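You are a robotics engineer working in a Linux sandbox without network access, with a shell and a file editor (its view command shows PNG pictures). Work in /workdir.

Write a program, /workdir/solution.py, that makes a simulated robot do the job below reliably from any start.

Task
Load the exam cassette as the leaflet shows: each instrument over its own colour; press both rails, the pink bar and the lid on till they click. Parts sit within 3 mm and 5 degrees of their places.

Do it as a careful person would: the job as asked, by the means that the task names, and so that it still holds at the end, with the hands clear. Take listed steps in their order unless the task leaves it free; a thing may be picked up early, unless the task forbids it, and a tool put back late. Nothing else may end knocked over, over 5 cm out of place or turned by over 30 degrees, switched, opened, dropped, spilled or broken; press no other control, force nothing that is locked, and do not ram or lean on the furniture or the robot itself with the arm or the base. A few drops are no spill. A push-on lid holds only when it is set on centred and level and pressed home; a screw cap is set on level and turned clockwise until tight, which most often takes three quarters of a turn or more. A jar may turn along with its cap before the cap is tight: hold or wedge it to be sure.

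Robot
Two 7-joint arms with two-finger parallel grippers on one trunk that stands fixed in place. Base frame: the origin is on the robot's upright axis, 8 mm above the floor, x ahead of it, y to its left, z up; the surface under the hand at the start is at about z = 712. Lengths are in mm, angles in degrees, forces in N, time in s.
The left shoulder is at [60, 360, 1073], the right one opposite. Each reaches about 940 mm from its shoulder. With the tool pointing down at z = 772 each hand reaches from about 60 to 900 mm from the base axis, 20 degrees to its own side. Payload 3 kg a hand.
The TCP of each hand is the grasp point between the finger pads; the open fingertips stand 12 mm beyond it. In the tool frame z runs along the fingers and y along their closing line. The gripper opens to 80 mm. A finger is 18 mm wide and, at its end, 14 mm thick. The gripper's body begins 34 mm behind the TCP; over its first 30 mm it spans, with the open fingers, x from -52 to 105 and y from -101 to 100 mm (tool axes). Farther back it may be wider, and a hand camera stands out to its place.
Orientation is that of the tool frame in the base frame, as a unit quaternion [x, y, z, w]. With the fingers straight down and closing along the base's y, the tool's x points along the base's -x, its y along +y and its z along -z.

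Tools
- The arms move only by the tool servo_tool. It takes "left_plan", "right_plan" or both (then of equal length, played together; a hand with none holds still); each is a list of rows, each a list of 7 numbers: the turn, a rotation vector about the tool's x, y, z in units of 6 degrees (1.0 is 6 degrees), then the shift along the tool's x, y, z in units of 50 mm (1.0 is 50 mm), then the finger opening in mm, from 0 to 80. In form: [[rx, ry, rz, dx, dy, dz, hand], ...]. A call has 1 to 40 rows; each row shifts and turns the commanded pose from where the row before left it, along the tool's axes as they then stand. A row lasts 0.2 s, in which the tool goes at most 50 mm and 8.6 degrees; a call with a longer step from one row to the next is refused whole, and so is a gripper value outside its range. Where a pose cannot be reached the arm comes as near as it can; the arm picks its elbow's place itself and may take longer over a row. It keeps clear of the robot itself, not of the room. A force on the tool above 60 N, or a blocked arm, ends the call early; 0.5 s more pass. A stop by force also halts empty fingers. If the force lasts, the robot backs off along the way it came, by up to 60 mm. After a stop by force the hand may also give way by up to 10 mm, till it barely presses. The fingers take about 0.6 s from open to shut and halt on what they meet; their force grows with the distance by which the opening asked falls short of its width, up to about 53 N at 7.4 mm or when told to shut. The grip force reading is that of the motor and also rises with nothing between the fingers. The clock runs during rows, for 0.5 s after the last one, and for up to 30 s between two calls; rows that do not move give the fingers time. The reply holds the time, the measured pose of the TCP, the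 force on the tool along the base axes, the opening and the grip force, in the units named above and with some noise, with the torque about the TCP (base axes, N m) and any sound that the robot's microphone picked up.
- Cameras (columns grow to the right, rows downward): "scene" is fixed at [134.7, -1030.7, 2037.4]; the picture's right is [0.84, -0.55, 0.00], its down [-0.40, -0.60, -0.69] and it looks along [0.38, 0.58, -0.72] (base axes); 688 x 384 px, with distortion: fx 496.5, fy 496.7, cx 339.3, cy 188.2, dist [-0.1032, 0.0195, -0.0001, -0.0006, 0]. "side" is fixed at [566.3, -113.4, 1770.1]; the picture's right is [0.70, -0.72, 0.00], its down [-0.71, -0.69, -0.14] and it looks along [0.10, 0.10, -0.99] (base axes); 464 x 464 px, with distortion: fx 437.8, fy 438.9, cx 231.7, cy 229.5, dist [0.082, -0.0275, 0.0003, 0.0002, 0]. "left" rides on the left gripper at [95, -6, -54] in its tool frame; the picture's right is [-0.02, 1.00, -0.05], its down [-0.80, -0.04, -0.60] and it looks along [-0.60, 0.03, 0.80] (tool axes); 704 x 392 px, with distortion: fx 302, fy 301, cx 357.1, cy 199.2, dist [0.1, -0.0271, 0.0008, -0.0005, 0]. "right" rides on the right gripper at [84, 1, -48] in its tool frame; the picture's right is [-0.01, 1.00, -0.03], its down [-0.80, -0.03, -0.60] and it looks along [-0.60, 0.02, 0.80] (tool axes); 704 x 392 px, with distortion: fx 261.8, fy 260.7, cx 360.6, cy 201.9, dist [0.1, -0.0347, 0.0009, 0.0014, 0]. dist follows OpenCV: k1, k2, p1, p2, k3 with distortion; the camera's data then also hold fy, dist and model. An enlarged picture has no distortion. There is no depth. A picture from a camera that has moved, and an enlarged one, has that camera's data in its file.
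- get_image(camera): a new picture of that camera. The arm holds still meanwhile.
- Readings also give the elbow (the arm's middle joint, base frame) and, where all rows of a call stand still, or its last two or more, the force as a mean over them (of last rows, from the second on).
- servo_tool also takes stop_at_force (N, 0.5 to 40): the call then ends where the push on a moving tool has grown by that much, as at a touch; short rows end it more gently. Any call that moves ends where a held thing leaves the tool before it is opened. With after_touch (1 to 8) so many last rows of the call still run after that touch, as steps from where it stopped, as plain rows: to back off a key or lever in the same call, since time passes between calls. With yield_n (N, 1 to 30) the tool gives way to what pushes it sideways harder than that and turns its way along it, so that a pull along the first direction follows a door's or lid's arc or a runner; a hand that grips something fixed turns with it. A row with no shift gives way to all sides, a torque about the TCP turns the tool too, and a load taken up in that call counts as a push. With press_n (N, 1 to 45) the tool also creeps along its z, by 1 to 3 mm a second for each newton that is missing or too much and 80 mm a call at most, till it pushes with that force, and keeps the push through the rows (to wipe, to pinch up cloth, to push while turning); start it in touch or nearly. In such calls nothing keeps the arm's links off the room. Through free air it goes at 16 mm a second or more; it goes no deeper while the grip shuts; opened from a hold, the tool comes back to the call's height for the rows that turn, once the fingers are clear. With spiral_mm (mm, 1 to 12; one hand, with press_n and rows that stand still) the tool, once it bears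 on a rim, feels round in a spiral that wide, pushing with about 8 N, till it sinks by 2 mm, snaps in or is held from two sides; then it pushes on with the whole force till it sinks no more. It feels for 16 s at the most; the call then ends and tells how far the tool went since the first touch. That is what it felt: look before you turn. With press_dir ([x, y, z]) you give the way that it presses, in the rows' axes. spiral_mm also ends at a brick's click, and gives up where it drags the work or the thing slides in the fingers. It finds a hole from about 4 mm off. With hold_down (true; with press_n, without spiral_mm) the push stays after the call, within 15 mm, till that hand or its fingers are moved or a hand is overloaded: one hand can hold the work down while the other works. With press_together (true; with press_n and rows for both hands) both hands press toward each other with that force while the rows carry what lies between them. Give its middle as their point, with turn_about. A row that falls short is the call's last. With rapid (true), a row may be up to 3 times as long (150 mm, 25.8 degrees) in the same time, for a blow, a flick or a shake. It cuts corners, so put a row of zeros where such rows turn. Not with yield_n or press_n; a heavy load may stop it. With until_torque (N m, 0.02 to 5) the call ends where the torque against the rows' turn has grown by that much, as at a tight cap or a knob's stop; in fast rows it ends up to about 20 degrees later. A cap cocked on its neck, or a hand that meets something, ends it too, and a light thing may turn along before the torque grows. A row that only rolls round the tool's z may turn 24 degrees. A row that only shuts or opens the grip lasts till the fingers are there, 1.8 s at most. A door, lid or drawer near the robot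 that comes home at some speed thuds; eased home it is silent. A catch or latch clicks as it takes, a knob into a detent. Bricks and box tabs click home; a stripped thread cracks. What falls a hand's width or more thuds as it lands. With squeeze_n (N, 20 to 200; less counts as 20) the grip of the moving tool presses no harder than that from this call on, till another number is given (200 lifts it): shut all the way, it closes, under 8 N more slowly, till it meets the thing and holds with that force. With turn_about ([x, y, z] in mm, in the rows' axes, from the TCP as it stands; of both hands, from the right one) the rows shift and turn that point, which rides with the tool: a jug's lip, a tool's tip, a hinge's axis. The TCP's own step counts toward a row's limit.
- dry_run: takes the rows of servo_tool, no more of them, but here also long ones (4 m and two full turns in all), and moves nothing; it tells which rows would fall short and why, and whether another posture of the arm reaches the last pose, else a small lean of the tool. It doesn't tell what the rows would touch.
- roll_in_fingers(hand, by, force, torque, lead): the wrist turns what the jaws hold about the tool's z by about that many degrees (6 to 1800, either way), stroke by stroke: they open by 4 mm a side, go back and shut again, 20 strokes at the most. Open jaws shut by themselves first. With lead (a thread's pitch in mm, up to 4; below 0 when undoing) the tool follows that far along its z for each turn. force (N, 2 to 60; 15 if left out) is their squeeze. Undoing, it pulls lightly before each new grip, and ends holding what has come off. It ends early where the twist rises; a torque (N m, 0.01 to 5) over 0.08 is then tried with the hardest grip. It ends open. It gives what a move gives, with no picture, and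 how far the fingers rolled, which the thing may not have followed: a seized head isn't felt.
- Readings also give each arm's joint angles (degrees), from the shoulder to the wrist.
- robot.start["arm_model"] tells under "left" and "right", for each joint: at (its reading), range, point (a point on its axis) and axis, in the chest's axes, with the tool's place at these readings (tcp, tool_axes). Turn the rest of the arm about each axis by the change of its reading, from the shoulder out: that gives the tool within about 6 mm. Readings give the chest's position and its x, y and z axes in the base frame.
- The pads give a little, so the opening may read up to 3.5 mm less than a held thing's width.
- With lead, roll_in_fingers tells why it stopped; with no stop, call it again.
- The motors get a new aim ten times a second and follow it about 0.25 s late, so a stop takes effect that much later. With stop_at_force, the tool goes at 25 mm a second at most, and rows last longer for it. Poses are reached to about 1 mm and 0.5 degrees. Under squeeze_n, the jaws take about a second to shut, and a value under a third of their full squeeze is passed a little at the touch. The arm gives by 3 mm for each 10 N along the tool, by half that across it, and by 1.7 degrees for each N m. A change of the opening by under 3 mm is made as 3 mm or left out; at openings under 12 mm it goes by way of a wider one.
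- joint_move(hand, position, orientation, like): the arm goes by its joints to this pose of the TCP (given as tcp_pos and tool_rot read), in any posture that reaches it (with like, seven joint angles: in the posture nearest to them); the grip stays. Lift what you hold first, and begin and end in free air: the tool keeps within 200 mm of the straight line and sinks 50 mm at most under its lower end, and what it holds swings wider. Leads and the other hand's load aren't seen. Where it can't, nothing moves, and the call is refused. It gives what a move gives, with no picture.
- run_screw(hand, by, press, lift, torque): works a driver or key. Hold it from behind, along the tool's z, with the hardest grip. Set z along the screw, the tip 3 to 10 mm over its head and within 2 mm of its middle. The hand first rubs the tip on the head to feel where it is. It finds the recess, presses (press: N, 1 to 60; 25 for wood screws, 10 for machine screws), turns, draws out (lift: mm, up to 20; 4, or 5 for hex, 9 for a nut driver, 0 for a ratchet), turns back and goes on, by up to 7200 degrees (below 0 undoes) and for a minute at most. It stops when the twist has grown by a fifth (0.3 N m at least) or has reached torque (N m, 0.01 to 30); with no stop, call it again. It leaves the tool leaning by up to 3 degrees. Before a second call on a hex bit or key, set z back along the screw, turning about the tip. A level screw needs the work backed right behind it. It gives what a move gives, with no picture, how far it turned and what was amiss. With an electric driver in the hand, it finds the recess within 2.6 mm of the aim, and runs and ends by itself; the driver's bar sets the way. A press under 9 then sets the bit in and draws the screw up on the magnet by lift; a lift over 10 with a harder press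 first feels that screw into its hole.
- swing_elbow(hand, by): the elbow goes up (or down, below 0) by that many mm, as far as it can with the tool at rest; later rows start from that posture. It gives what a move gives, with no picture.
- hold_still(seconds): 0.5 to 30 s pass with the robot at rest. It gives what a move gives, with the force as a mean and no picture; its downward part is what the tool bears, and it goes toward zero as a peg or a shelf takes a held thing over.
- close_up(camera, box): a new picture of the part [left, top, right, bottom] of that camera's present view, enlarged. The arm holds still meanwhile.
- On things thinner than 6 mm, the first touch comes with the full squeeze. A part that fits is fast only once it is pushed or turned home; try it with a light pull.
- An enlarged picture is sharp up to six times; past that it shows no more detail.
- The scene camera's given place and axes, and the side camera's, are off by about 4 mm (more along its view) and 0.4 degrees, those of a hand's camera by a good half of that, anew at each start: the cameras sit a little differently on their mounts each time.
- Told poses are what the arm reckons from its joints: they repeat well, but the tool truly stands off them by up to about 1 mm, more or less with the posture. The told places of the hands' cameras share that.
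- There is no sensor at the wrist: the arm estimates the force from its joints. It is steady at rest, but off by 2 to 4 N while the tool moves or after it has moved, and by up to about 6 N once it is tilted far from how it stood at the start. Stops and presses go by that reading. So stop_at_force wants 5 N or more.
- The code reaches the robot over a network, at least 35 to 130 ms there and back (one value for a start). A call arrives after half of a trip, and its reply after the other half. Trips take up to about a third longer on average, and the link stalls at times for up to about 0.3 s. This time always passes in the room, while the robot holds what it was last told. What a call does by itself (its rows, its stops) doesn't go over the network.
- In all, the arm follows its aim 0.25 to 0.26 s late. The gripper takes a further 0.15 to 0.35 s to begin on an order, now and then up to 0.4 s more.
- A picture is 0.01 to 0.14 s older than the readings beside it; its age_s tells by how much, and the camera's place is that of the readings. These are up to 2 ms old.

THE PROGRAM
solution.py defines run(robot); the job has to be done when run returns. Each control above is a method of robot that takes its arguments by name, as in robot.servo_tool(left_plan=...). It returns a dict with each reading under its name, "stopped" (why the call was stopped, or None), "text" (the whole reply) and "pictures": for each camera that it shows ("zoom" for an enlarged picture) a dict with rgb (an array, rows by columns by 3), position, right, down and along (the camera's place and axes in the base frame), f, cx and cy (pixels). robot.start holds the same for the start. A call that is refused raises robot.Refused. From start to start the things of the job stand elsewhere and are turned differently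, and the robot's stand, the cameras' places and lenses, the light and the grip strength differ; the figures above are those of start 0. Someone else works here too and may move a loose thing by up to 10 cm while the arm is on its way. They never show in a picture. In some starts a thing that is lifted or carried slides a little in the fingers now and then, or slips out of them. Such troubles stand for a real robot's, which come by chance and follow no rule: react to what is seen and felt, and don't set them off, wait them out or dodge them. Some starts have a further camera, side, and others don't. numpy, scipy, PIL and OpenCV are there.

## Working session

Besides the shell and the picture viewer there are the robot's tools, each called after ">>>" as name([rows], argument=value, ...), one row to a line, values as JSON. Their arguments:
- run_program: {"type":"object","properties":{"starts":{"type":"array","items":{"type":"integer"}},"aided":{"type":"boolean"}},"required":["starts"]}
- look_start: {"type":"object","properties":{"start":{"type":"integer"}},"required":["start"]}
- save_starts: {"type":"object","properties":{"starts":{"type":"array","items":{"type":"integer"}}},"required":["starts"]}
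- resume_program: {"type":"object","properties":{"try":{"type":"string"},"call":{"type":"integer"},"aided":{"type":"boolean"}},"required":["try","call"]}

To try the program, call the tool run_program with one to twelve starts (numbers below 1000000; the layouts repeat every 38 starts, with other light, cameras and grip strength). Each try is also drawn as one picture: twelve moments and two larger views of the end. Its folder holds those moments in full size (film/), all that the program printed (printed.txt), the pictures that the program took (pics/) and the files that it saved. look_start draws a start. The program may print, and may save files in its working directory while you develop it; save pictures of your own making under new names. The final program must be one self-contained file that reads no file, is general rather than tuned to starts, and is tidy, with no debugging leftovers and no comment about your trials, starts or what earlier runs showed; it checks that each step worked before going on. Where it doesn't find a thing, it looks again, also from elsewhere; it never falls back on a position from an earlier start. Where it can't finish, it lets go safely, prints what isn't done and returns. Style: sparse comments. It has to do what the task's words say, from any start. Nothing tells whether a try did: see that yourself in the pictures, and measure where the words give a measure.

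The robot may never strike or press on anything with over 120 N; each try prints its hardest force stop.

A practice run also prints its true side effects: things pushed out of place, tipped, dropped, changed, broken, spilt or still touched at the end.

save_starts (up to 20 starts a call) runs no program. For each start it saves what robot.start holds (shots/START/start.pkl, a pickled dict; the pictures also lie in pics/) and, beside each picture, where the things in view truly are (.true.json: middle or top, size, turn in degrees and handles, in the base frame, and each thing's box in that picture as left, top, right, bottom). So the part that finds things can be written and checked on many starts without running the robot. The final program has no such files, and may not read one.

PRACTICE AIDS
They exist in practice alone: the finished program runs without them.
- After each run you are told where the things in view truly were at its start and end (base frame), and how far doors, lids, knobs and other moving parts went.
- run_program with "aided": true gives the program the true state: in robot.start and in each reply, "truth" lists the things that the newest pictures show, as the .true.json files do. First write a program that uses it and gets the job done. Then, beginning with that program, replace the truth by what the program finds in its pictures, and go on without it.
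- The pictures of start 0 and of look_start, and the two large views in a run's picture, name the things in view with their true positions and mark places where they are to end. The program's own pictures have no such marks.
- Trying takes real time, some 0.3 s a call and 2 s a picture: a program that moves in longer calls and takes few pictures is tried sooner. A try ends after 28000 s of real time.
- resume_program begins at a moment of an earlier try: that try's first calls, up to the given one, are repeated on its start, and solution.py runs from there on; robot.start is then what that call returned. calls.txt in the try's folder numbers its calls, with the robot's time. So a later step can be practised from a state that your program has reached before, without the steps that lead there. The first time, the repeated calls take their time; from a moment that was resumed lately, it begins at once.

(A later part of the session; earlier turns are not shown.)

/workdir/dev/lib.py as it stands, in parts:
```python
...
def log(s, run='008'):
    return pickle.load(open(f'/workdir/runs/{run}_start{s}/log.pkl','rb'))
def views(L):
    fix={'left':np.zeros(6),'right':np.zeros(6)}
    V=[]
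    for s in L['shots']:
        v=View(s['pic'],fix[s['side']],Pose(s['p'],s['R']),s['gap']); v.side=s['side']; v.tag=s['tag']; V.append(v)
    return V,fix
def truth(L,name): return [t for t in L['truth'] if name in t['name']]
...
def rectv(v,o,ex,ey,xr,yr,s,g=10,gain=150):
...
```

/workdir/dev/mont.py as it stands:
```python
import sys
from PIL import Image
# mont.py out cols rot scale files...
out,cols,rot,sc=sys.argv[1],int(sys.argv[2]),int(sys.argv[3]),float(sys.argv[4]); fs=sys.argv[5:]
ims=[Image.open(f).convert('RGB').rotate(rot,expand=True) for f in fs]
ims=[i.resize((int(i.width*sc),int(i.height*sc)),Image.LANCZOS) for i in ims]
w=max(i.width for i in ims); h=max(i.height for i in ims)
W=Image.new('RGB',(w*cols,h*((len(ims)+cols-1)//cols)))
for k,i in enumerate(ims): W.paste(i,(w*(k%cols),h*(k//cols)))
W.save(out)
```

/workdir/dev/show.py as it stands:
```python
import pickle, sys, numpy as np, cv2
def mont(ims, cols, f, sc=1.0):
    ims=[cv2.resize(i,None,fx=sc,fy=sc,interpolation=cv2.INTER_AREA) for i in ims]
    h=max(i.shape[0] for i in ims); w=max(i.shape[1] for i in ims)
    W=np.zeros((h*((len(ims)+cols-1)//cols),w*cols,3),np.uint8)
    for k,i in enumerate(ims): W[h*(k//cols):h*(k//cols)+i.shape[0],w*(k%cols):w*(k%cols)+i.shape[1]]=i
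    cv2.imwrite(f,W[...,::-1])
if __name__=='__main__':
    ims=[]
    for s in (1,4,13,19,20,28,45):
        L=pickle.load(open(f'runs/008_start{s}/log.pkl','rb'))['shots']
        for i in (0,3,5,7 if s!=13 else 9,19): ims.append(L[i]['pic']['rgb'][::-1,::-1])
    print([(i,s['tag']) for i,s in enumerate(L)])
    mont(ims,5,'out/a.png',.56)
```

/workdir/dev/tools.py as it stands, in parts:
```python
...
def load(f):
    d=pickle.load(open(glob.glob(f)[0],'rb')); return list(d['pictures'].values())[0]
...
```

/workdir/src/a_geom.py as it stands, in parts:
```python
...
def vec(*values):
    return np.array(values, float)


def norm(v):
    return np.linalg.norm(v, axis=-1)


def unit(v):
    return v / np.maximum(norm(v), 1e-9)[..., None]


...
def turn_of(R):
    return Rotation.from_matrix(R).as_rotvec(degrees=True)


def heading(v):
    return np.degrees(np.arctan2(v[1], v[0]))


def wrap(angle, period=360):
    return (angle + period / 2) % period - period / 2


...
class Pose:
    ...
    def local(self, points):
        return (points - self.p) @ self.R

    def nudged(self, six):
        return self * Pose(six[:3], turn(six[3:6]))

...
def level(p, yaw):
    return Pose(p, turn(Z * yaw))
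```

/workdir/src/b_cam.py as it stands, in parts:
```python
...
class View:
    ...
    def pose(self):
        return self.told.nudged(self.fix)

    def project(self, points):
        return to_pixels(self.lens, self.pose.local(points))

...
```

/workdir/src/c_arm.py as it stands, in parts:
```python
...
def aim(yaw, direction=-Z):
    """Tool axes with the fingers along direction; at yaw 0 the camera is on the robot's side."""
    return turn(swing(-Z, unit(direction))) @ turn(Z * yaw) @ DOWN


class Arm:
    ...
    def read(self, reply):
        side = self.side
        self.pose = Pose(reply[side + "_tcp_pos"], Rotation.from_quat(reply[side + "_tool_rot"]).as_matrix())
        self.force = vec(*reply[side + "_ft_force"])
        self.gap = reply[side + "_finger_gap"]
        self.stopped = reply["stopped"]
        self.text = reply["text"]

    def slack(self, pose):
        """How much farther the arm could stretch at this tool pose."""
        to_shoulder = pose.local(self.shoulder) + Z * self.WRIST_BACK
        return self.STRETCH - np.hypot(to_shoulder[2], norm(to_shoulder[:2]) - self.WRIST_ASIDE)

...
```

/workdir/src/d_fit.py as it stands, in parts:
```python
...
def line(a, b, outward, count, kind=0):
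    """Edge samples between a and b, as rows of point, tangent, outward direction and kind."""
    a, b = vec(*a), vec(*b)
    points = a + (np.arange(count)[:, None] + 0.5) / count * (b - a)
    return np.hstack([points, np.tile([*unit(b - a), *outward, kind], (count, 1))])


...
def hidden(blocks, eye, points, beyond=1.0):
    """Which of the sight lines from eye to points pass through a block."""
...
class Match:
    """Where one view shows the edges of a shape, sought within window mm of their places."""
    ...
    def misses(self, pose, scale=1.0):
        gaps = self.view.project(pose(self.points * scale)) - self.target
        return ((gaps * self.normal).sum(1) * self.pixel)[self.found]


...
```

View /workdir/out/a.png

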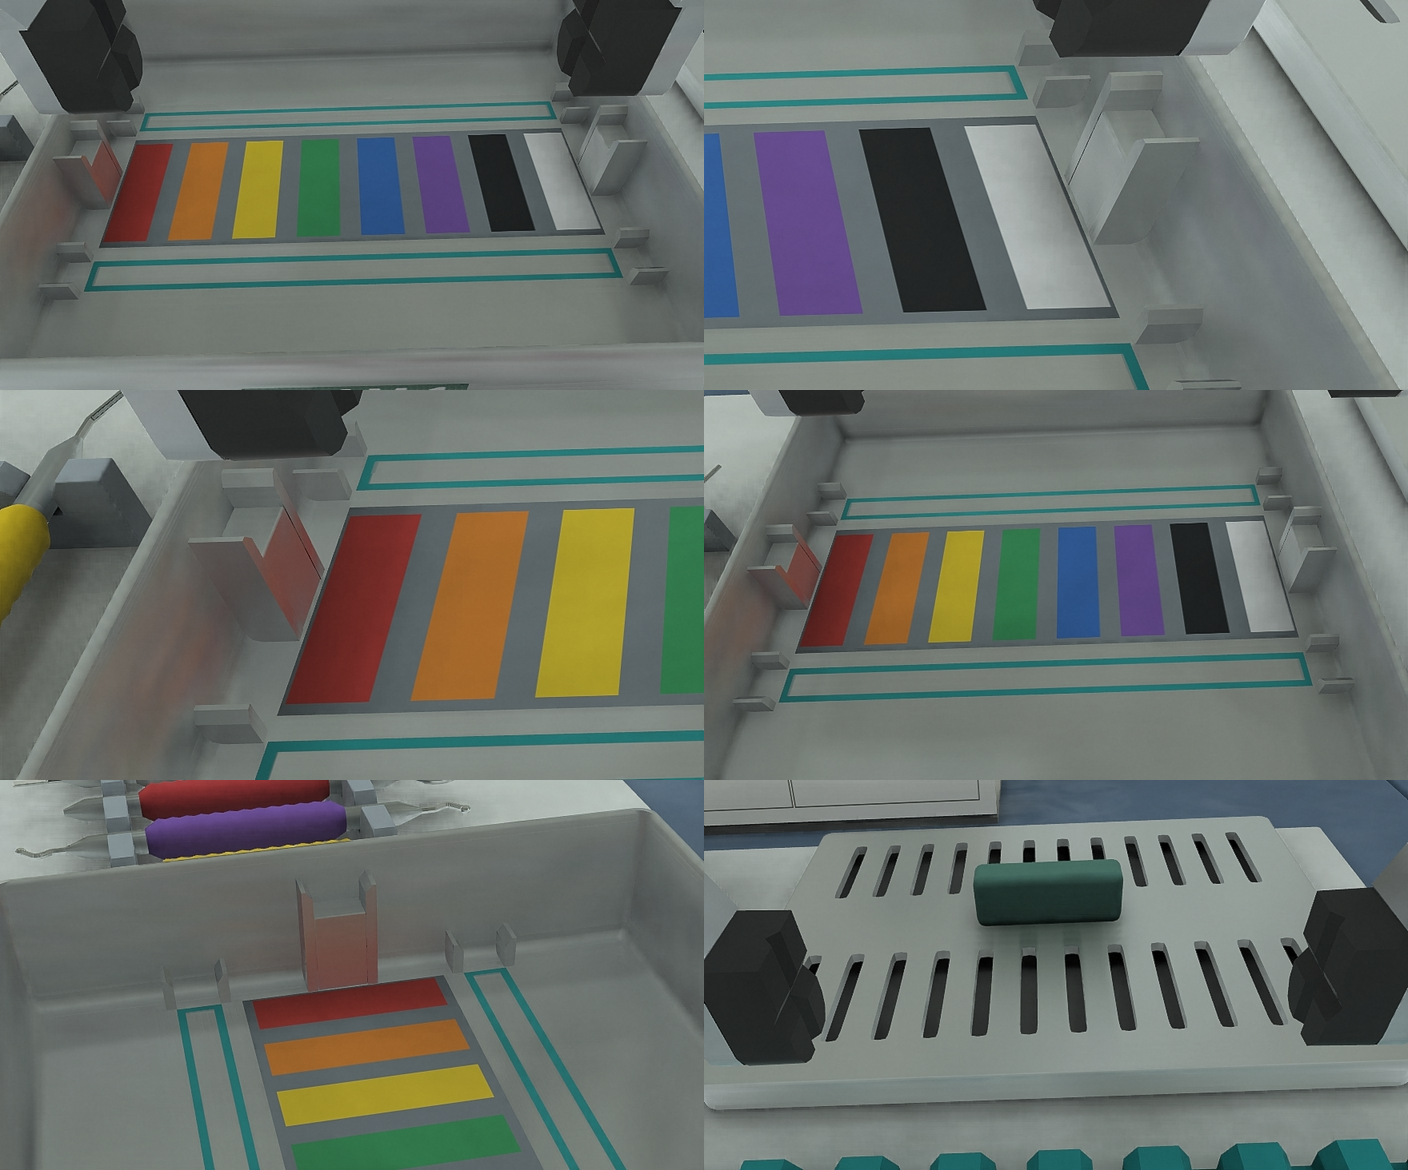

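View /workdir/out/b.png

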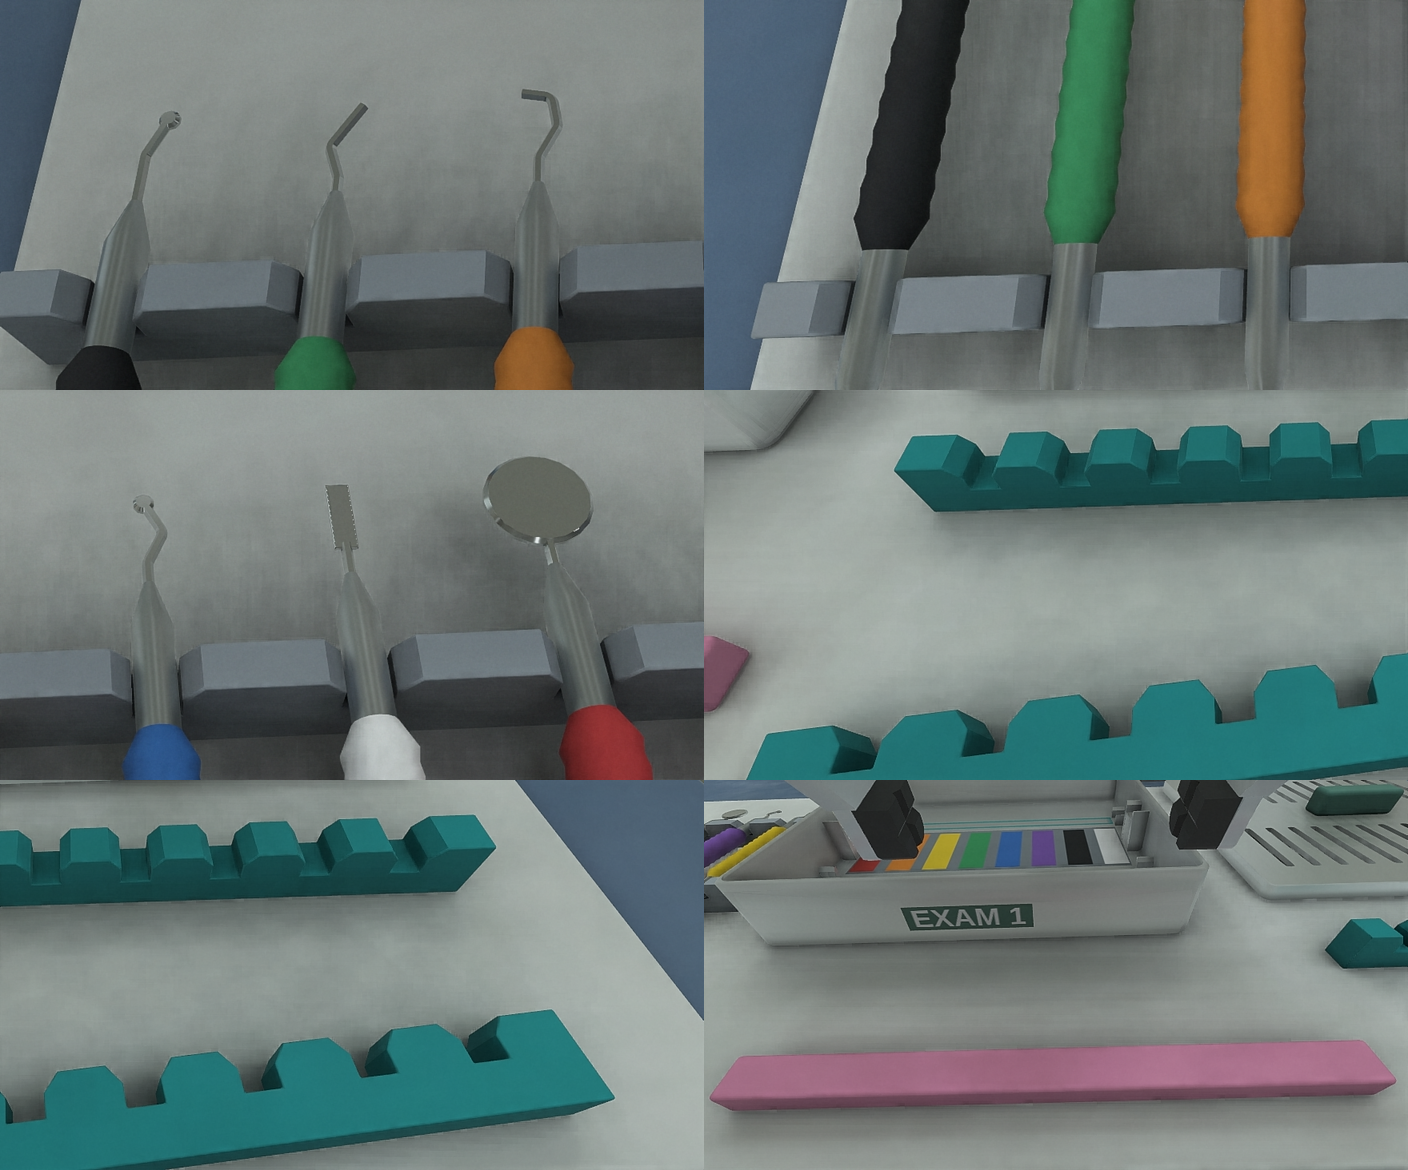

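```bash
cd /workdir; cat > dev/lay.py <<'E'
from lib import *
def layout(s):
    T={}
    for f in glob.glob(f'/workdir/shots/{s}/pics/*.true.json'):
        d=json.load(open(f)); d=d if isinstance(d,list) else d.get('things',d)
        for t in d: T[t['name'],tuple(t['centre']) if 'centre' in t else 0]=t
    return list(T.values())
class R0:
    def __init__(s,n): s.start=pickle.load(open(f'/workdir/shots/{n}/start.pkl','rb'))
NAMES=dict(red='mouth mirror',orange='sickle explorer',yellow='pocket gauge',green='gum curette',blue='spoon excavator',purple='amalgam packer',black='liner applicator',white='composite paddle')
def frame_of(T):
    c=[t for t in T if t['name']=='exam cassette'][0]; k=[t for t in T if 'set-up board' in t['name']][0]['size'][0]/830
    return level([*c['centre'][:2],c['centre'][2]-19*k],c['yaw']),k
E
cat > dev/reach.py <<'E'
from lay import *
r=R0(0); A={s:Arm(r,s) for s in ('left','right')}
for s in range(38):
    T=layout(s); C,k=frame_of(T); y0=heading(C.y)
    D=C*Pose([0,-125*k,0])
    def sl(a,p,t=0,ax=None):
        return A[a].slack(Pose(p,aim(y0,-Z+C.y*np.tan(np.radians(t)))))
    out=f'{s:2d} C{C.p[:2].round().astype(int)} y{y0:4.0f} wall {sl("left",C([-40,-92*k,38])):4.0f}{sl("right",C([40,-92*k,38])):4.0f} far {sl("left",D([0,41,20])):4.0f}{sl("right",D([0,41,20])):4.0f} |'
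    for i,(c,n) in enumerate(NAMES.items()):
        t=[t for t in T if t['name']==n]
        if not t: out+='   ?   ';continue
        p=vec(*t[0]['centre'])+Z*9-C.y*20; q=D([SLOTS[i]*k,-20,26])
        best=None
        for tl in (0,10,20,30,40):
            for a in A:
                if best is None and min(sl(a,p,tl),sl(a,q,tl))>4: best=f'{a[0]}{tl:<2d}'
        out+=' '+(best or '---')
    l=[t for t in T if 'cassette lid' in t['name']][0]; p=vec(*l['centre'])+Z*12
    out+=' | lid '+' '.join(f'{sl("right",p,t):3.0f}' for t in (0,20,30,45))
    for t in T:
        if t['name'] in('notched rail','hold-down bar'):
            q=C.local(vec(*t['centre']))
            if t['name'][0]=='h' or abs(q[1]+104)>12: out+=f' {t["name"][0]}({q[0]:.0f},{q[1]:.0f},{q[2]:.0f}) {wrap(t["yaw"]-y0+90,180):.0f}/{t["tilt"]}'
    print(out)
E
export OMP_NUM_THREADS=1; python3 dev/reach.py
```

```text
 0 C[831 -22] y  14 wall   24  43 far  -13  25 | l0  l0  l0  l0  l0  l0  l10 l20 | lid -78 -22  -4   8 n(259,-169,6) 6/90 h(36,-156,5) 0/0
 1 C[ 794 -172] y  -1 wall  -19 128 far  -53 105 | l0  l0  r0  l10 l10 r10 l30 r20 | lid  32  88 105 115 n(265,-195,-2) -3/90 h(14,-195,2) -15/9
 2 C[ 812 -134] y   4 wall  -14  99 far  -50  77 | l0  l0  l10 l10 l10 r10 l30 r30 | lid  -8  48  65  76 n(264,-163,9) -2/0 n(272,-197,-2) 3/90 h(-91,-219,-2) -4/0Traceback (most recent call last):
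  File "/workdir/dev/reach.py", line 4, in <module>
    T=layout(s); C,k=frame_of(T); y0=heading(C.y)
                     ~~~~~~~~^^^
  File "/workdir/dev/lay.py", line 12, in frame_of
    c=[t for t in T if t['name']=='exam cassette'][0]; k=[t for t in T if 'set-up board' in t['name']][0]['size'][0]/830
      ~~~~~~~~~~~~~~~~~~~~~~~~~~~~~~~~~~~~~~~~~~~~^^^
IndexError: list index out of range
```

```bash
cd /workdir; python3 - <<'E'
import re
s=open('dev/lay.py').read()
s=s[:s.index('def frame_of')]+'''def frame_of(T):
    k=[t for t in T if 'set-up board' in t['name']][0]['size'][0]/830
    c=[t for t in T if t['name']=='exam cassette']
    if not c:
        l=[t for t in T if 'cassette lid' in t['name']][0]
        return level([*l['centre'][:2],l['foot_top_z'][0]],l['yaw'])*Pose([-260*k,-29*k,0]),k
    c=c[0]
    return level([*c['centre'][:2],c['centre'][2]-19*k],c['yaw']),k
'''
open('dev/lay.py','w').write(s)
s=open('dev/reach.py').read()
s=s.replace("l=[t for t in T if 'cassette lid' in t['name']][0]; p=vec(*l['centre'])+Z*12","p=C([260*k,29*k,25])")
open('dev/reach.py','w').write(s)
E
export OMP_NUM_THREADS=1; python3 dev/reach.py
```

```text
 0 C[831 -22] y  14 wall   24  43 far  -13  25 | l0  l0  l0  l0  l0  l0  l10 l20 | lid -74 -18  -0  12 n(259,-169,6) 6/90 h(36,-156,5) 0/0
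 1 C[ 794 -172] y  -1 wall  -19 128 far  -53 105 | l0  l0  r0  l10 l10 r10 l30 r20 | lid  32  87 105 114 n(265,-195,-2) -3/90 h(14,-195,2) -15/9
 2 C[ 812 -134] y   4 wall  -14  99 far  -50  77 | l0  l0  l10 l10 l10 r10 l30 r30 | lid  -6  50  67  78 n(264,-163,9) -2/0 n(272,-197,-2) 3/90 h(-91,-219,-2) -4/0Traceback (most recent call last):
  File "/workdir/dev/reach.py", line 4, in <module>
    T=layout(s); C,k=frame_of(T); y0=heading(C.y)
                     ~~~~~~~~^^^
  File "/workdir/dev/lay.py", line 12, in frame_of
    k=[t for t in T if 'set-up board' in t['name']][0]['size'][0]/830
      ~~~~~~~~~~~~~~~~~~~~~~~~~~~~~~~~~~~~~~~~~~~~~^^^
IndexError: list index out of range
```

```bash
cd /workdir; cat dev/summ.py; ls shots/3/pics; python3 - <<'E'
import sys; sys.path.insert(0,'dev')
from lay import *
for s in range(38):
    T=layout(s); print(s,len(T),[n for n in ['exam cassette','set-up board','cassette lid','hold-down']+list(NAMES.values()) if not any(n in t['name'] for t in T)], end='; ')
E
```

```text
import pickle, json, glob, numpy as np
for s in range(38):
    d=pickle.load(open(f'shots/{s}/start.pkl','rb'))
    th=json.load(open(f'shots/{s}/pics/000_scene.true.json'))['things']
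    lid=[t for t in th if 'lid' in t['name']][0]
    bb=[t for t in th if 'exam cassette' == t['name']]
    a=np.radians(lid['yaw']); R=np.array([[np.cos(a),np.sin(a)],[-np.sin(a),np.cos(a)]])
    if bb: b=bb[0]
    else:
        k=lid['size'][0]/213
        b=dict(centre=list(np.round(np.array(lid['centre'][:2])-R.T@[260*k,28*k]))+[0],yaw=lid['yaw'],size=[0],foot_top_z=lid['foot_top_z'])
    print(s, [int(x) for x in b['centre'][:2]],int(b['yaw']),'s',int(lid['size'][0]),'z',int(b['foot_top_z'][0]),end=' | ')
    ins=[]
    for t in th:
        if t is b: continue
        p=np.round(R@(np.array(t['centre'][:2])-b['centre'][:2])).astype(int)
        if t['size'][2]>100 and t['tilt']==90 and t['size'][1]<15: ins.append((int(p[0]),int(p[1]),t['name'][:3],int((t['yaw']-b['yaw']+180)%360-180))); continue
        if 'board' in t['name']: continue
        print(t['name'].split()[-1],p[0],p[1],'y',int((t['yaw']-b['yaw']+180)%360-180),'t',t['tilt'],'z',int(t['foot_top_z'][0]-b['foot_top_z'][0]),end='; ')
    print()
    print('     ',' '.join(f'{i[2]}{"+" if abs(i[3])<20 else "-"}' for i in sorted(ins)), sorted(ins)[0][:2], 'LR',np.round(d['left_tcp_pos']).astype(int),np.round(d['right_tcp_pos']).astype(int))
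000_left.json
000_left.png
000_left.true.json
000_right.json
000_right.png
000_right.true.json
000_scene.json
000_scene.png
000_scene.true.json
000_side.json
000_side.png
000_side.true.json
0 14 []; 1 14 []; 2 14 []; 3 12 ['exam cassette', 'set-up board']; 4 14 []; 5 14 []; 6 14 []; 7 14 []; 8 14 []; 9 14 []; 10 14 []; 11 14 []; 12 12 ['exam cassette', 'set-up board']; 13 14 []; 14 12 ['exam cassette', 'set-up board']; 15 14 []; 16 14 []; 17 12 ['exam cassette', 'set-up board']; 18 14 []; 19 14 []; 20 14 []; 21 14 []; 22 14 []; 23 14 []; 24 14 []; 25 14 []; 26 14 []; 27 14 []; 28 14 []; 29 12 ['exam cassette', 'set-up board']; 30 14 []; 31 14 []; 32 14 []; 33 14 []; 34 14 []; 35 14 []; 36 14 []; 37 14 []; 
```

```bash
cd /workdir; python3 - <<'E'
s=open('dev/lay.py').read()
s=s.replace("k=[t for t in T if 'set-up board' in t['name']][0]['size'][0]/830","k=[t for t in T if 'cassette lid' in t['name']][0]['size'][0]/221.2\n    for t in T:\n        if 'set-up board' in t['name']: k=t['size'][0]/830")
open('dev/lay.py','w').write(s)
E
export OMP_NUM_THREADS=1; python3 dev/reach.py
```

```text
 0 C[831 -22] y  14 wall   24  43 far  -13  25 | l0  l0  l0  l0  l0  l0  l10 l20 | lid -74 -18  -0  12 n(259,-169,6) 6/90 h(36,-156,5) 0/0
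 1 C[ 794 -172] y  -1 wall  -19 128 far  -53 105 | l0  l0  r0  l10 l10 r10 l30 r20 | lid  32  87 105 114 n(265,-195,-2) -3/90 h(14,-195,2) -15/9
 2 C[ 812 -134] y   4 wall  -14  99 far  -50  77 | l0  l0  l10 l10 l10 r10 l30 r30 | lid  -6  50  67  78 n(264,-163,9) -2/0 n(272,-197,-2) 3/90 h(-91,-219,-2) -4/0
 3 C[ 808 -156] y  -2 wall  -21 111 far  -54  87 | l0  l0  l10 l10 l10 l20 l30 l40 | lid  21  76  93 102 n(337,-167,6) 2/90 h(0,-162,5) 1/0
 4 C[767 -91] y  -8 wall   48 129 far   19  97 | l0  l0  l0  l0  l0  l0  l0  l0  | lid  88 141 157 165 n(240,-162,9) 4/0 n(236,-202,1) 1/0 h(-15,-159,5) 0/0
 5 C[816 -85] y   4 wall   12  85 far  -21  63 | l0  l0  l0  l0  l0  l10 l10 l20 | lid -11  45  62  73 n(321,-186,6) -16/90 h(-13,-183,6) -11/0
 6 C[824 -18] y  10 wall   33  49 far   -2  27 | l0  l0  l0  l0  l0  l0  l0  l10 | lid -48   8  26  38 n(249,-161,9) 5/0 h(42,-155,5) 3/0
 7 C[802  96] y   2 wall  102  19 far   75 -12 | l0  l0  l0  l0  l0  l0  l0  l0  | lid -15  39  56  67 n(265,-158,9) 0/0 h(11,-144,5) -6/0
 8 C[810 -50] y   7 wall   33  76 far   -2  53 | l0  l0  l0  l0  l0  l0  l0  l10 | lid -19  38  56  67 n(279,-198,-2) -3/90 h(-15,-156,5) -8/0
 9 C[782 -75] y -12 wall   45 110 far   21  76 | l0  l0  l0  l0  l0  l0  l0  l0  | lid  90 142 157 166 n(262,-154,8) -2/0 h(-11,-139,5) -3/0
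10 C[818 -32] y   1 wall   35  63 far    5  35 | l0  l0  l0  l0  l0  l0  l0  l0  | lid  -3  53  71  82 n(295,-160,5) 8/90 h(-3,-164,5) 3/0
11 C[773  -1] y  -2 wall   88  88 far   58  57 | l0  l0  l0  l0  l0  l0  l0  l0  | lid  50 104 121 130 n(253,-149,9) 0/0 h(-27,-223,-2) 1/0
12 C[ 794 -135] y   0 wall    6 123 far  -27 100 | l0  l0  l0  l0  l0  l10 l10 l20 | lid  28  84 101 111 n(261,-163,9) -1/0 h(-148,-168,5) -14/0
13 C[820 -47] y   9 wall   23  63 far  -13  41 | l0  l0  l0  l0  l0  l0  l10 l20 | lid -36  20  38  50 n(251,-149,9) 0/0 n(300,-186,2) 2/113 h(5,-149,5) 4/0
14 C[827   7] y   9 wall   45  39 far   11  16 | l0  l0  l0  l0  l0  l0  l0  l0  | lid -50   8  26  39 n(243,-161,9) 2/0 h(-76,-177,5) -11/0
15 C[801  34] y  10 wall   77  48 far   43  24 | l0  l0  l0  l0  l0  l0  l0  l0  | lid -34  23  41  52 n(271,-155,9) -4/0 n(334,-188,3) -6/104 h(-19,-144,5) 4/0
16 C[819 -61] y   5 wall   21  73 far  -13  50 | l0  l0  l0  l0  l0  l0  l10 l20 | lid -19  37  55  66 n(311,-188,4) -17/80 h(-159,-146,5) 6/0
17 C[840 -61] y   5 wall   -1  50 far  -34  26 | l0  l0  l0  l0  l0  l10 l20 l20 | lid -39  17  35  46 n(242,-163,9) 2/0 h(25,-130,5) 7/0
18 C[ 820 -114] y   3 wall   -7  90 far  -40  68 | l0  l0  l10 l0  l10 l10 l20 l30 | lid -11  44  61  72 n(254,-185,6) -19/90 h(-18,-157,5) -4/0
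19 C[801 -34] y   7 wall   50  81 far   16  58 | l0  l0  l0  l0  l0  l0  l0  l0  | lid -14  42  59  70 n(282,-198,2) -1/119 h(-69,-164,6) -9/0
20 C[ 783 -276] y  -4 wall  -78 153 far -114 132 | r0  r10 r0  r30 r10 r0  r20 r0  | lid  40  94 111 120 n(254,-164,9) 0/0 h(-90,-212,-2) 8/0
21 C[814 -49] y   8 wall   27  69 far   -8  47 | l0  l0  l0  l0  l0  l0  l10 l10 | lid -26  30  48  59 n(251,-149,9) 0/0 h(18,-166,5) -2/0
22 C[812 -82] y  -4 wall   18  88 far  -11  59 | l0  l0  l0  l0  l0  l0  l0  l10 | lid  28  83 100 109 n(313,-174,5) -9/90 h(-73,-181,5) 9/0
23 C[787 -73] y -12 wall   43 106 far   18  72 | l0  l0  l0  l0  l0  l0  l0  l0  | lid  87 141 157 167 n(271,-167,9) -3/0 n(259,-208,-2) -9/90 h(-87,-143,5) -4/0
24 C[794   0] y   3 wall   71  72 far   40  44 | l0  l0  l0  l0  l0  l0  l0  l0  | lid   8  63  81  91 n(339,-181,5) 10/90 h(-72,-164,5) 5/0
25 C[808 -89] y  -9 wall   18  94 far   -8  63 | l10 l0  l10 l0  l0  l10 l0  l0  | lid  54 108 124 134 n(294,-177,5) 7/90 h(-112,-202,-3) 0/0
26 C[784  76] y  11 wall  108  41 far   74  15 | l0  l0  l0  l0  l0  l0  l0  l0  | lid -30  26  44  56 n(249,-150,10) 0/0 h(44,-142,6) 15/0
27 C[803 -60] y   8 wall   36  89 far    1  69 | l0  l0  l0  l0  l0  l0  l0  l10 | lid -18  38  56  67 n(269,-159,10) 0/0 n(325,-179,6) -1/90 h(-184,-183,6) -8/0
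28 C[801  88] y  11 wall  100  26 far   69   1 | l0  l0  l0  l0  l0  l0  l0  l0  | lid -52   4  22  33 n(21,-178,6) -7/90 h(312,-180,5) -4/0
29 C[ 760 -276] y  -6 wall  -57 181 far  -91 160 | r0  l10 r0  l20 r10 r0  r40 r0  | lid  66 119 135 143 n(247,-172,9) 4/0 h(-89,-172,5) -14/0
30 C[ 762 -135] y  -5 wall   28 149 far   -4 120 | l0  l0  l0  l0  l0  l0  l0  l10 | lid  82 137 153 161 n(247,-176,6) 1/90 h(-22,-150,5) 4/0
31 C[812 -30] y   8 wall   43  70 far   10  48 | l0  l0  l0  l0  l0  l0  l0  l10 | lid -27  30  48  60 n(352,-167,7) 6/90 h(-116,-183,6) 10/0
32 C[784  39] y  11 wall   96  62 far   61  38 | l0  l0  l0  l0  l0  l0  l0  l0  | lid -23  34  52  64 n(261,-160,9) -5/0 n(295,-195,3) -9/102 h(12,-173,5) 6/0
33 C[796 -77] y  10 wall   31 100 far   -5  81 | l0  l0  l0  l0  l0  l0  l10 l20 | lid -18  38  56  67 n(254,-187,6) 1/90 h(66,-168,6) 1/0
34 C[843 -94] y   9 wall  -18  59 far  -54  41 | l0  l0  l10 l10 l20 l20 l40 --- | lid -58  -2  17  29 n(259,-153,8) 0/0 h(-58,-172,5) -3/0
35 C[806  -8] y  -6 wall   60  66 far   36  35 | l0  l0  l0  l0  l0  l0  l0  l0  | lid  37  91 108 118 n(233,-183,6) 17/90 h(-147,-173,6) 4/0
36 C[782 -66] y  -5 wall   51 110 far   22  79 | l0  l0  l0  l0  l0  l0  l0  l0  | lid  62 117 134 144 n(235,-163,9) -1/0 h(128,-214,-3) 4/0
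37 C[ 785 -185] y  -3 wall  -20 140 far  -54 115 | l10 l0  r0  l10 l10 r10 l30 r20 | lid  48 103 119 128 n(266,-158,10) -4/0 h(-36,-219,-2) -1/0
```

```bash
cd /workdir; python3 dev/mont.py out/a.png 2 0 0.9 runs/006_start0/pics/026_left.png runs/006_start0/pics/027_zoom.png runs/006_start0/pics/030_left.png runs/006_start0/pics/031_zoom.png runs/006_start0/pics/033_left.png runs/006_start0/pics/034_zoom.png
```

```text
(no output)
```

View /workdir/out/a.png

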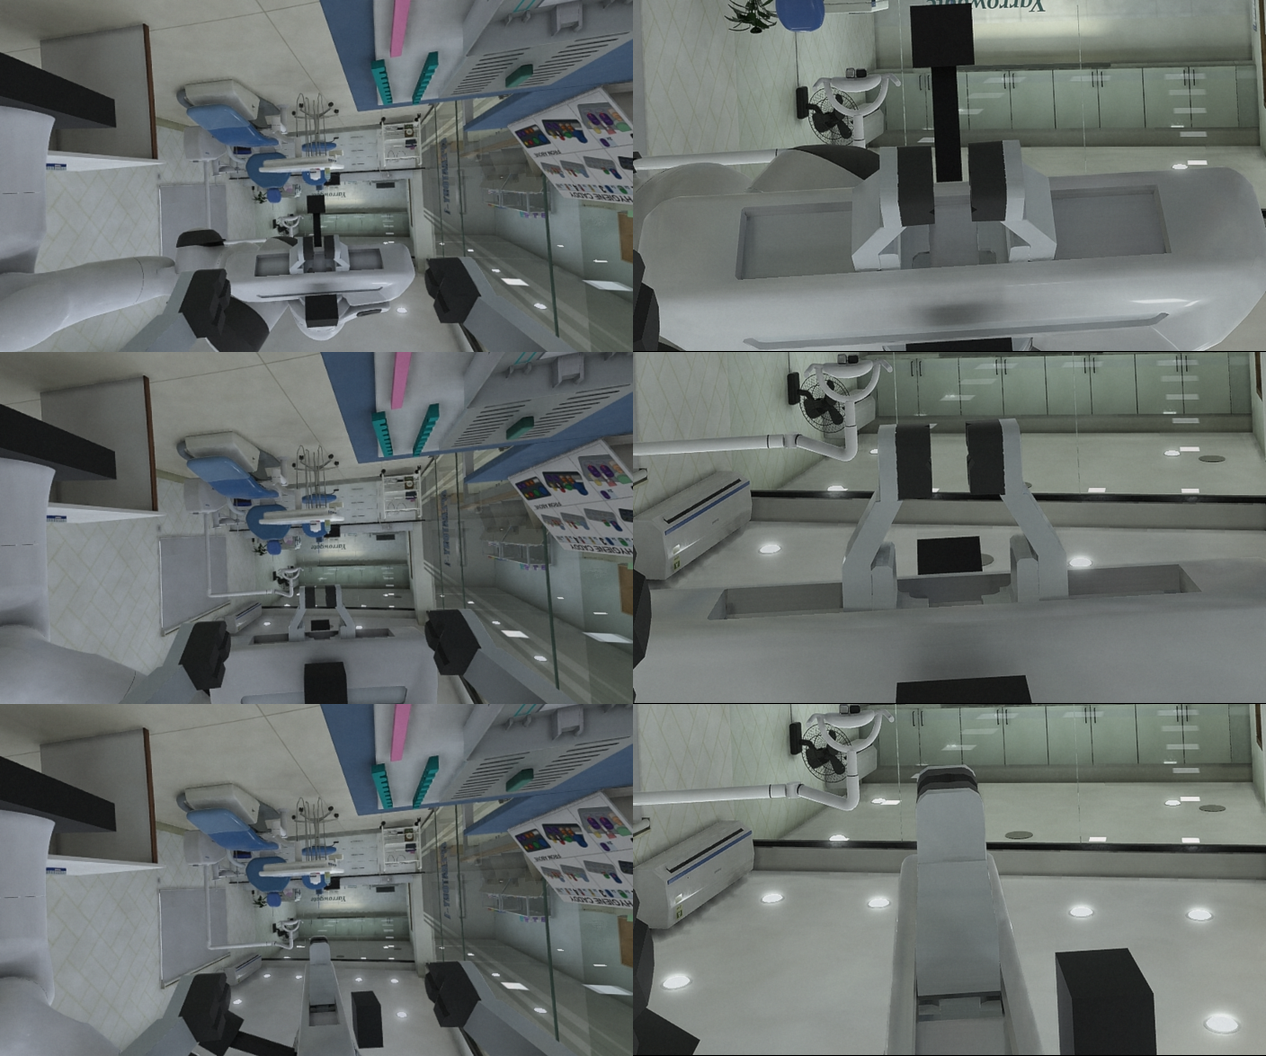

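```bash
cd /workdir; cat >> dev/lib.py <<'E'
def calibrated(st):
    L=log(st); V,fix=views(L); res=pickle.load(open('/workdir/dev/ba1.pkl','rb'))
    for side in fix: fix[side][:]=res[st,side][0]
    _,p,R,k=res[st,'right']
    return L,V,Pose(p,R),(k+res[st,'left'][3])/2
def draw(v,shape=None,pose=None,window=1,covers=(),gain=150,im=None):
    if im is None: im=np.clip(v.rgb*gain,0,255).astype(np.uint8).copy()
    if shape is not None:
        m=Match(v,shape,pose,window,covers)
        if len(m.points):
            uv=v.project(pose(m.points))
            for a,b,f in zip(uv,m.target,m.found):
                cv2.circle(im,tuple((a*16).astype(int)),20,(255,255,0) if f else (255,0,0),-1,cv2.LINE_AA,4)
                if f: cv2.line(im,tuple((a*16).astype(int)),tuple((b*16).astype(int)),(255,0,255),1,cv2.LINE_AA,4)
    return im
E
cat > dev/m3.py <<'E'
from lib import *
ims=[]
for st in (0,19):
    L,V,C,k=calibrated(st)
    print(k,[(v.tag) for v in V[5:]])
    v=[v for v in V if v.tag=='lid'][0]
    for z in (10,):
        ims.append(rectv(v,C(vec(260,29,z)*k),C.x*k,C.y*k,(-120,120),(-105,105),3))
    v=[v for v in V if v.tag=='rack'][0]
    t=truth(L,'mouth')[0]
    ims.append(rectv(v,vec(*t['centre']),C.x*k,C.y*k,(-45,45),(-40,39),8))
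mont(ims,2,'out/a.png')
E
export OMP_NUM_THREADS=1; python3 dev/m3.py
```

```text
0.9644153287682583 ['fingers', 'lid', 'notched rail', 'notched rail along', 'notched rail', 'notched rail along', 'hold-down bar', 'hold-down bar along', 'strip', 'strip', 'strip', 'strip', 'fingers', 'rack', 'rack2']
0.9905829007339944 ['fingers', 'lid', 'notched rail', 'notched rail along', 'notched rail', 'notched rail along', 'hold-down bar', 'hold-down bar along', 'strip', 'strip', 'strip', 'strip', 'fingers', 'rack', 'rack2']
```

View /workdir/out/a.png

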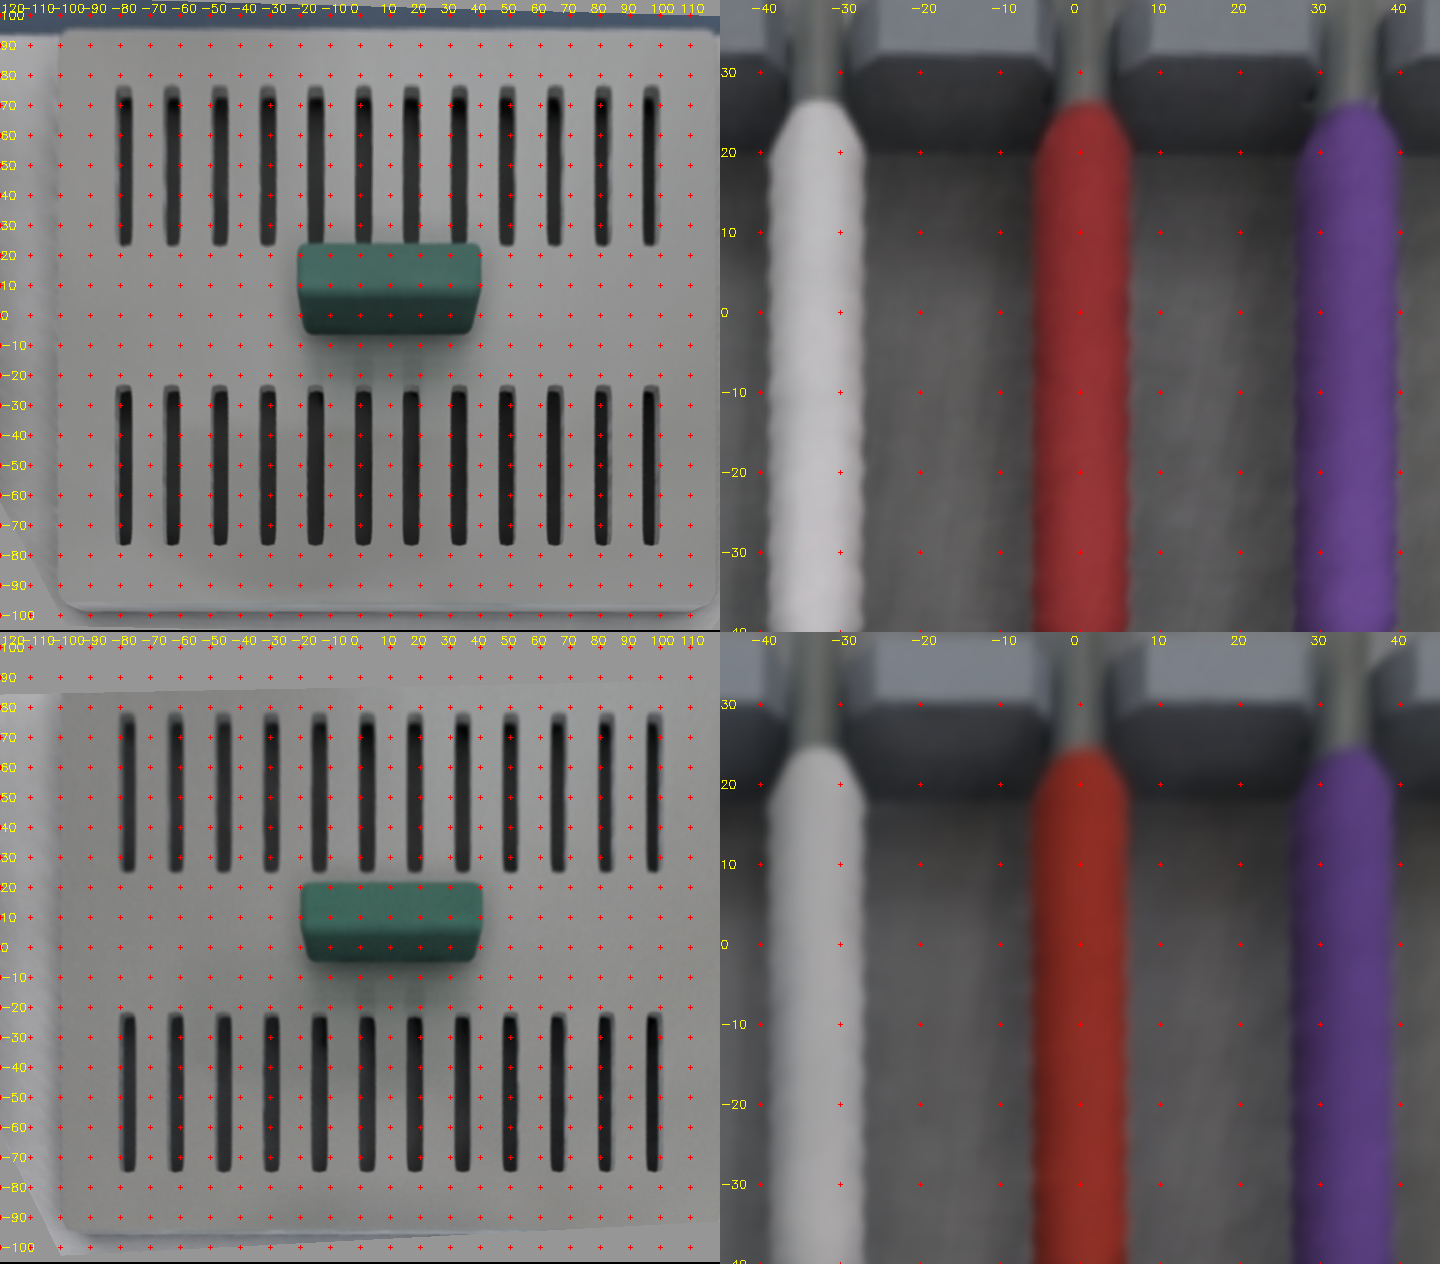

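```bash
cd /workdir; cat > src/f_solids.py <<'E'
class Solid:
    """A part of one colour, known by its outline. Its x runs along it and its z points up."""
    faint = 0.04
    shades = (0.35, 1.35)

    def off_colour(self, rgb):
        shade = np.clip(rgb @ self.colour / (self.colour @ self.colour), *self.shades)
        return norm(rgb - shade[..., None] * self.colour)

    def strength(self, inner, outer, kind, fine):
        outline = self.off_colour(outer) - self.off_colour(inner) * (1 if fine else 1.6)
        crease = abs((outer - inner)[..., 1]) * 2
        return np.where(kind[:, None] == 1, crease, outline)


class Prism(Solid):
    """A solid made of convex outlines in x and z, drawn out along y."""

    def build(self, outline, pieces):
        w = self.half[1]
        self.blocks = []
        for piece in pieces:
            corners, normals = self.sides(piece)
            faces = np.column_stack([normals, (corners * normals).sum(1)])
            self.blocks.append(np.vstack([faces, [*Y, w], [*-Y, w]]))
        rows = []
        corners, normals = self.sides(outline)
        for a, b, n, before in zip(corners, np.roll(corners, -1, 0), normals, np.roll(normals, 1, 0)):
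            runs = [(a + Y * w * s, b + Y * w * s, Y * s) for s in (-1, 1)] + [(a - Y * w, a + Y * w, before)]
            for start, end, other in runs:
                samples = line(start, end, unit(n + other), int(norm(end - start) / 5) + 1)
                rows.append(np.hstack([samples, np.tile([*n, *other], (len(samples), 1))]))
        self.rows = np.vstack(rows)

    @staticmethod
    def sides(outline):
        corners = np.insert(np.array(outline, float), 1, 0, axis=1)
        return corners, unit(np.cross(Y, np.roll(corners, -1, 0) - corners))

    def edges(self, eye):
        rows = self.rows.copy()
        sight = rows[:, :3] - eye
        facing = (np.einsum("nfc,nc->nf", rows[:, 10:].reshape(-1, 2, 3), sight) < 0).sum(1)
        aside = unit(np.cross(sight, rows[:, 3:6]))
        aside *= np.sign((aside * rows[:, 6:9]).sum(1))[:, None]
        free = ~hidden(self.blocks, eye, rows[:, :3] + 0.7 * aside, 9)
        seen = ~hidden(self.blocks, eye, rows[:, :3] + 0.1 * rows[:, 6:9])
        rows[:, 9] = ~free
        across = abs(rows[:, 4]) > 0.9
        return rows[seen & np.where(free, facing == 1, across & (facing > 0))]


class Rail(Prism):
    name = "rail"
    colour = vec(0.14, 0.72, 0.72)

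    def __init__(self, scale):
        self.half = vec(103, 6, 9.5) * scale
        notch = vec((7, 9.5), (4, 5.5), (4, 0.5), (-4, 0.5), (-4, 5.5), (-7, 9.5))
        top = np.vstack([[(103, 0.5), (103, 5.5), (103, 9.5)], *[notch + (x, 0) for x in SLOTS[::-1]],
                         [(-103, 9.5), (-103, 5.5), (-103, 0.5)]]) * scale
        foot = vec((-103, -9.5), (103, -9.5)) * scale
        self.build([*foot, *top[2:-2]], [[*foot, top[0], top[-1]], *top.reshape(-1, 6, 2)])


class Bar(Prism):
    name = "bar"
    colour = vec(1.1, 0.62, 0.82)

    def __init__(self, scale):
        self.half = vec(103, 6.75, 5.5) * scale
        outline = vec((-1, -1), (1, -1), (1, 1), (-1, 1)) * self.half[::2]
        self.build(outline, [outline])


class Instrument(Solid):
    """An instrument, known by its coloured handle."""

    def __init__(self, scale, name):
        self.name, self.colour = name + " instrument", vec(*COLOURS[name])
        self.shades = {"white": (0.72, 1.4), "black": (0.2, 1.3)}.get(name, (0.45, 1.3))
        self.half = vec(36, 5.8, 5.8) * scale

    def edges(self, eye):
        length, radius, _ = self.half
        toward = unit(eye * vec(0, 1, 1))
        aside = np.cross(X, toward)
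        rows = []
        for s in (-1, 1):
            rim = radius * unit(s * aside + toward * radius / norm(eye[1:]))
            rows.append(line(rim - X * length * 0.8, rim + X * length * 0.8, s * aside, 20))
            end = X * s * length + toward * radius * 0.6
            rows.append(line(end - aside * 1.5, end + aside * 1.5, X * s, 4))
        return np.vstack(rows)


E
cat > dev/m4.py <<'E'
from lib import *
ims=[]
for st in (0,1,4,13,19,20,28,45):
    L,V,C,k=calibrated(st)
    parts=[t for t in L['truth'] if 'rail' in t['name'] or 'bar' in t['name']]
    for i,t in enumerate(parts):
        W=V[7+2*i:9+2*i]
        S=Rail(k) if 'rail' in t['name'] else Bar(k)
        res=[]
        for roll in ({t['tilt'],-t['tilt']}):
            P=level(t['centre'],t['yaw']).nudged([1,1,1,roll,0,0])
            res.append(fit(S,P,W,(9,9,9,15,5,5))+(roll,))
        P,a,roll=max(res,key=lambda r:r[1])
        M=[Match(v,S,P,1) for v in W]
        r=np.concatenate([m.misses(P) for m in M]); kk=np.concatenate([m.kind[m.found] for m in M])
        print(st,t['name'][:4],roll,[round(r[1],2) for r in res],np.round(P.p-t['centre'],1),np.round(turn_of(level(t['centre'],t['yaw']).nudged([0,0,0,roll,0,0]).R.T@P.R),1),'out',np.round(np.median(r[kk==0]),2),np.round(np.median(abs(r[kk==0])),2),'cr',(kk==1).sum(),sum((m.kind==1).sum() for m in M),np.round(np.median(abs(r[kk==1])),2))
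        if st==19: ims+=[draw(v,S,P) for v in W]
mont(ims,2,'out/a.png')
E
export OMP_NUM_THREADS=1; time python3 dev/m4.py 2>&1 | grep -v Warn
```

```text
  return _methods._mean(a, axis=axis, dtype=dtype,
  ret = ret.dtype.type(ret / rcount)
0 notc 90 [np.float64(0.87), np.float64(0.35)] [-0.2  0.3  0.3] [-0.3 -0.  -0. ] out 0.06 0.15 cr 37 45 0.13
0 notc 0 [np.float64(0.9)] [-0.6  0.6  0.4] [-0.5 -0.   0.6] out 0.04 0.13 cr 218 222 0.22
0 hold 0 [np.float64(0.88)] [-0.5  0.3  0.4] [-7.1 -0.   0.4] out -0.11 0.13 cr 0 0 nan
1 notc 90 [np.float64(0.41), np.float64(0.32)] [1.3 0.1 3.9] [ 8.6 -0.  -2.4] out -0.6 0.6 cr 12 18 0.59
1 notc 0 [np.float64(0.87)] [1.3 0.6 0.6] [ 1.5 -0.  -0.4] out 0.11 0.12 cr 223 225 0.26
1 hold 9 [np.float64(0.66), np.float64(0.53)] [ 2.9  3.4 -2.9] [-8.  -2.3  0.5] out -0.01 0.22 cr 0 0 nan
4 notc 0 [np.float64(0.85)] [-0.1  0.5 -0.3] [-1.8  0.  -0.1] out 0.03 0.1 cr 226 229 0.25
4 notc 0 [np.float64(0.75)] [0.3 0.5 0.2] [-3.3 -0.   0.1] out -0.15 0.25 cr 221 226 0.26
4 hold 0 [np.float64(0.83)] [ 0.2 -0.6 -0.7] [6.5 0.3 0.5] out -0.15 0.16 cr 0 0 nan
13 notc 0 [np.float64(0.89)] [-0.1  0.4  0.2] [ 1. -0.  0.] out 0.07 0.11 cr 217 222 0.23
13 notc 113 [np.float64(0.65), np.float64(0.39)] [-0.1  0.9  1.6] [2.6 0.1 1.4] out -0.24 0.28 cr 42 52 0.41
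13 hold 0 [np.float64(0.92)] [0.3 0.5 1. ] [-8.7  0.4  0.3] out -0.16 0.19 cr 0 0 nan
19 notc 119 [np.float64(0.38), np.float64(0.58)] [ 0.2  1.  -0.2] [ 6.  -0.3 -0.4] out -0.37 0.42 cr 13 18 0.73
19 notc 0 [np.float64(0.74)] [-0.3  0.5  0.8] [-1.   0.1  0.4] out 0.1 0.14 cr 216 222 0.34
19 hold 0 [np.float64(0.96)] [ 0.4  0.9 -0.6] [-8.7  0.  -0.2] out -0.16 0.17 cr 0 0 nan
20 notc 0 [np.float64(0.86)] [-0.  -0.2  1.4] [ 2.  -0.1 -0.2] out -0.02 0.1 cr 223 225 0.28
20 notc 0 [np.float64(0.87)] [ 0.7 -0.7  1.2] [ 0.3 -0.  -0.3] out -0.0 0.13 cr 223 225 0.29
20 hold 0 [np.float64(0.65)] [0.4 1.  2.3] [ 4.3 -0.9  0. ] out -0.12 0.18 cr 0 3 nan
28 notc 90 [np.float64(0.74), np.float64(0.42)] [ 1.   0.8 -0.6] [3.  0.1 0.1] out 0.11 0.17 cr 78 93 0.44
28 notc 0 [np.float64(0.87)] [0.8 0.6 0.4] [ 1.4 -0.1 -0.3] out 0.18 0.18 cr 218 222 0.21
28 hold 0 [np.float64(0.91)] [ 0.3  0.6 -0.4] [-6.7  0.2  0.1] out -0.09 0.13 cr 0 0 nan
45 notc 0 [np.float64(0.9)] [-0.6  0.   1.1] [-0.3 -0.1 -0.1] out 0.01 0.13 cr 213 217 0.24
45 notc 0 [np.float64(0.76)] [-0.3 -0.4  0.8] [ 0.3  0.  -0.1] out -0.0 0.11 cr 216 219 0.44
45 hold 0 [np.float64(0.91)] [-0.8  0.   0.9] [-7.2  0.1  0.3] out -0.15 0.15 cr 0 0 nan
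real	0m2.894s
user	0m2.560s
sys	0m0.239s
```

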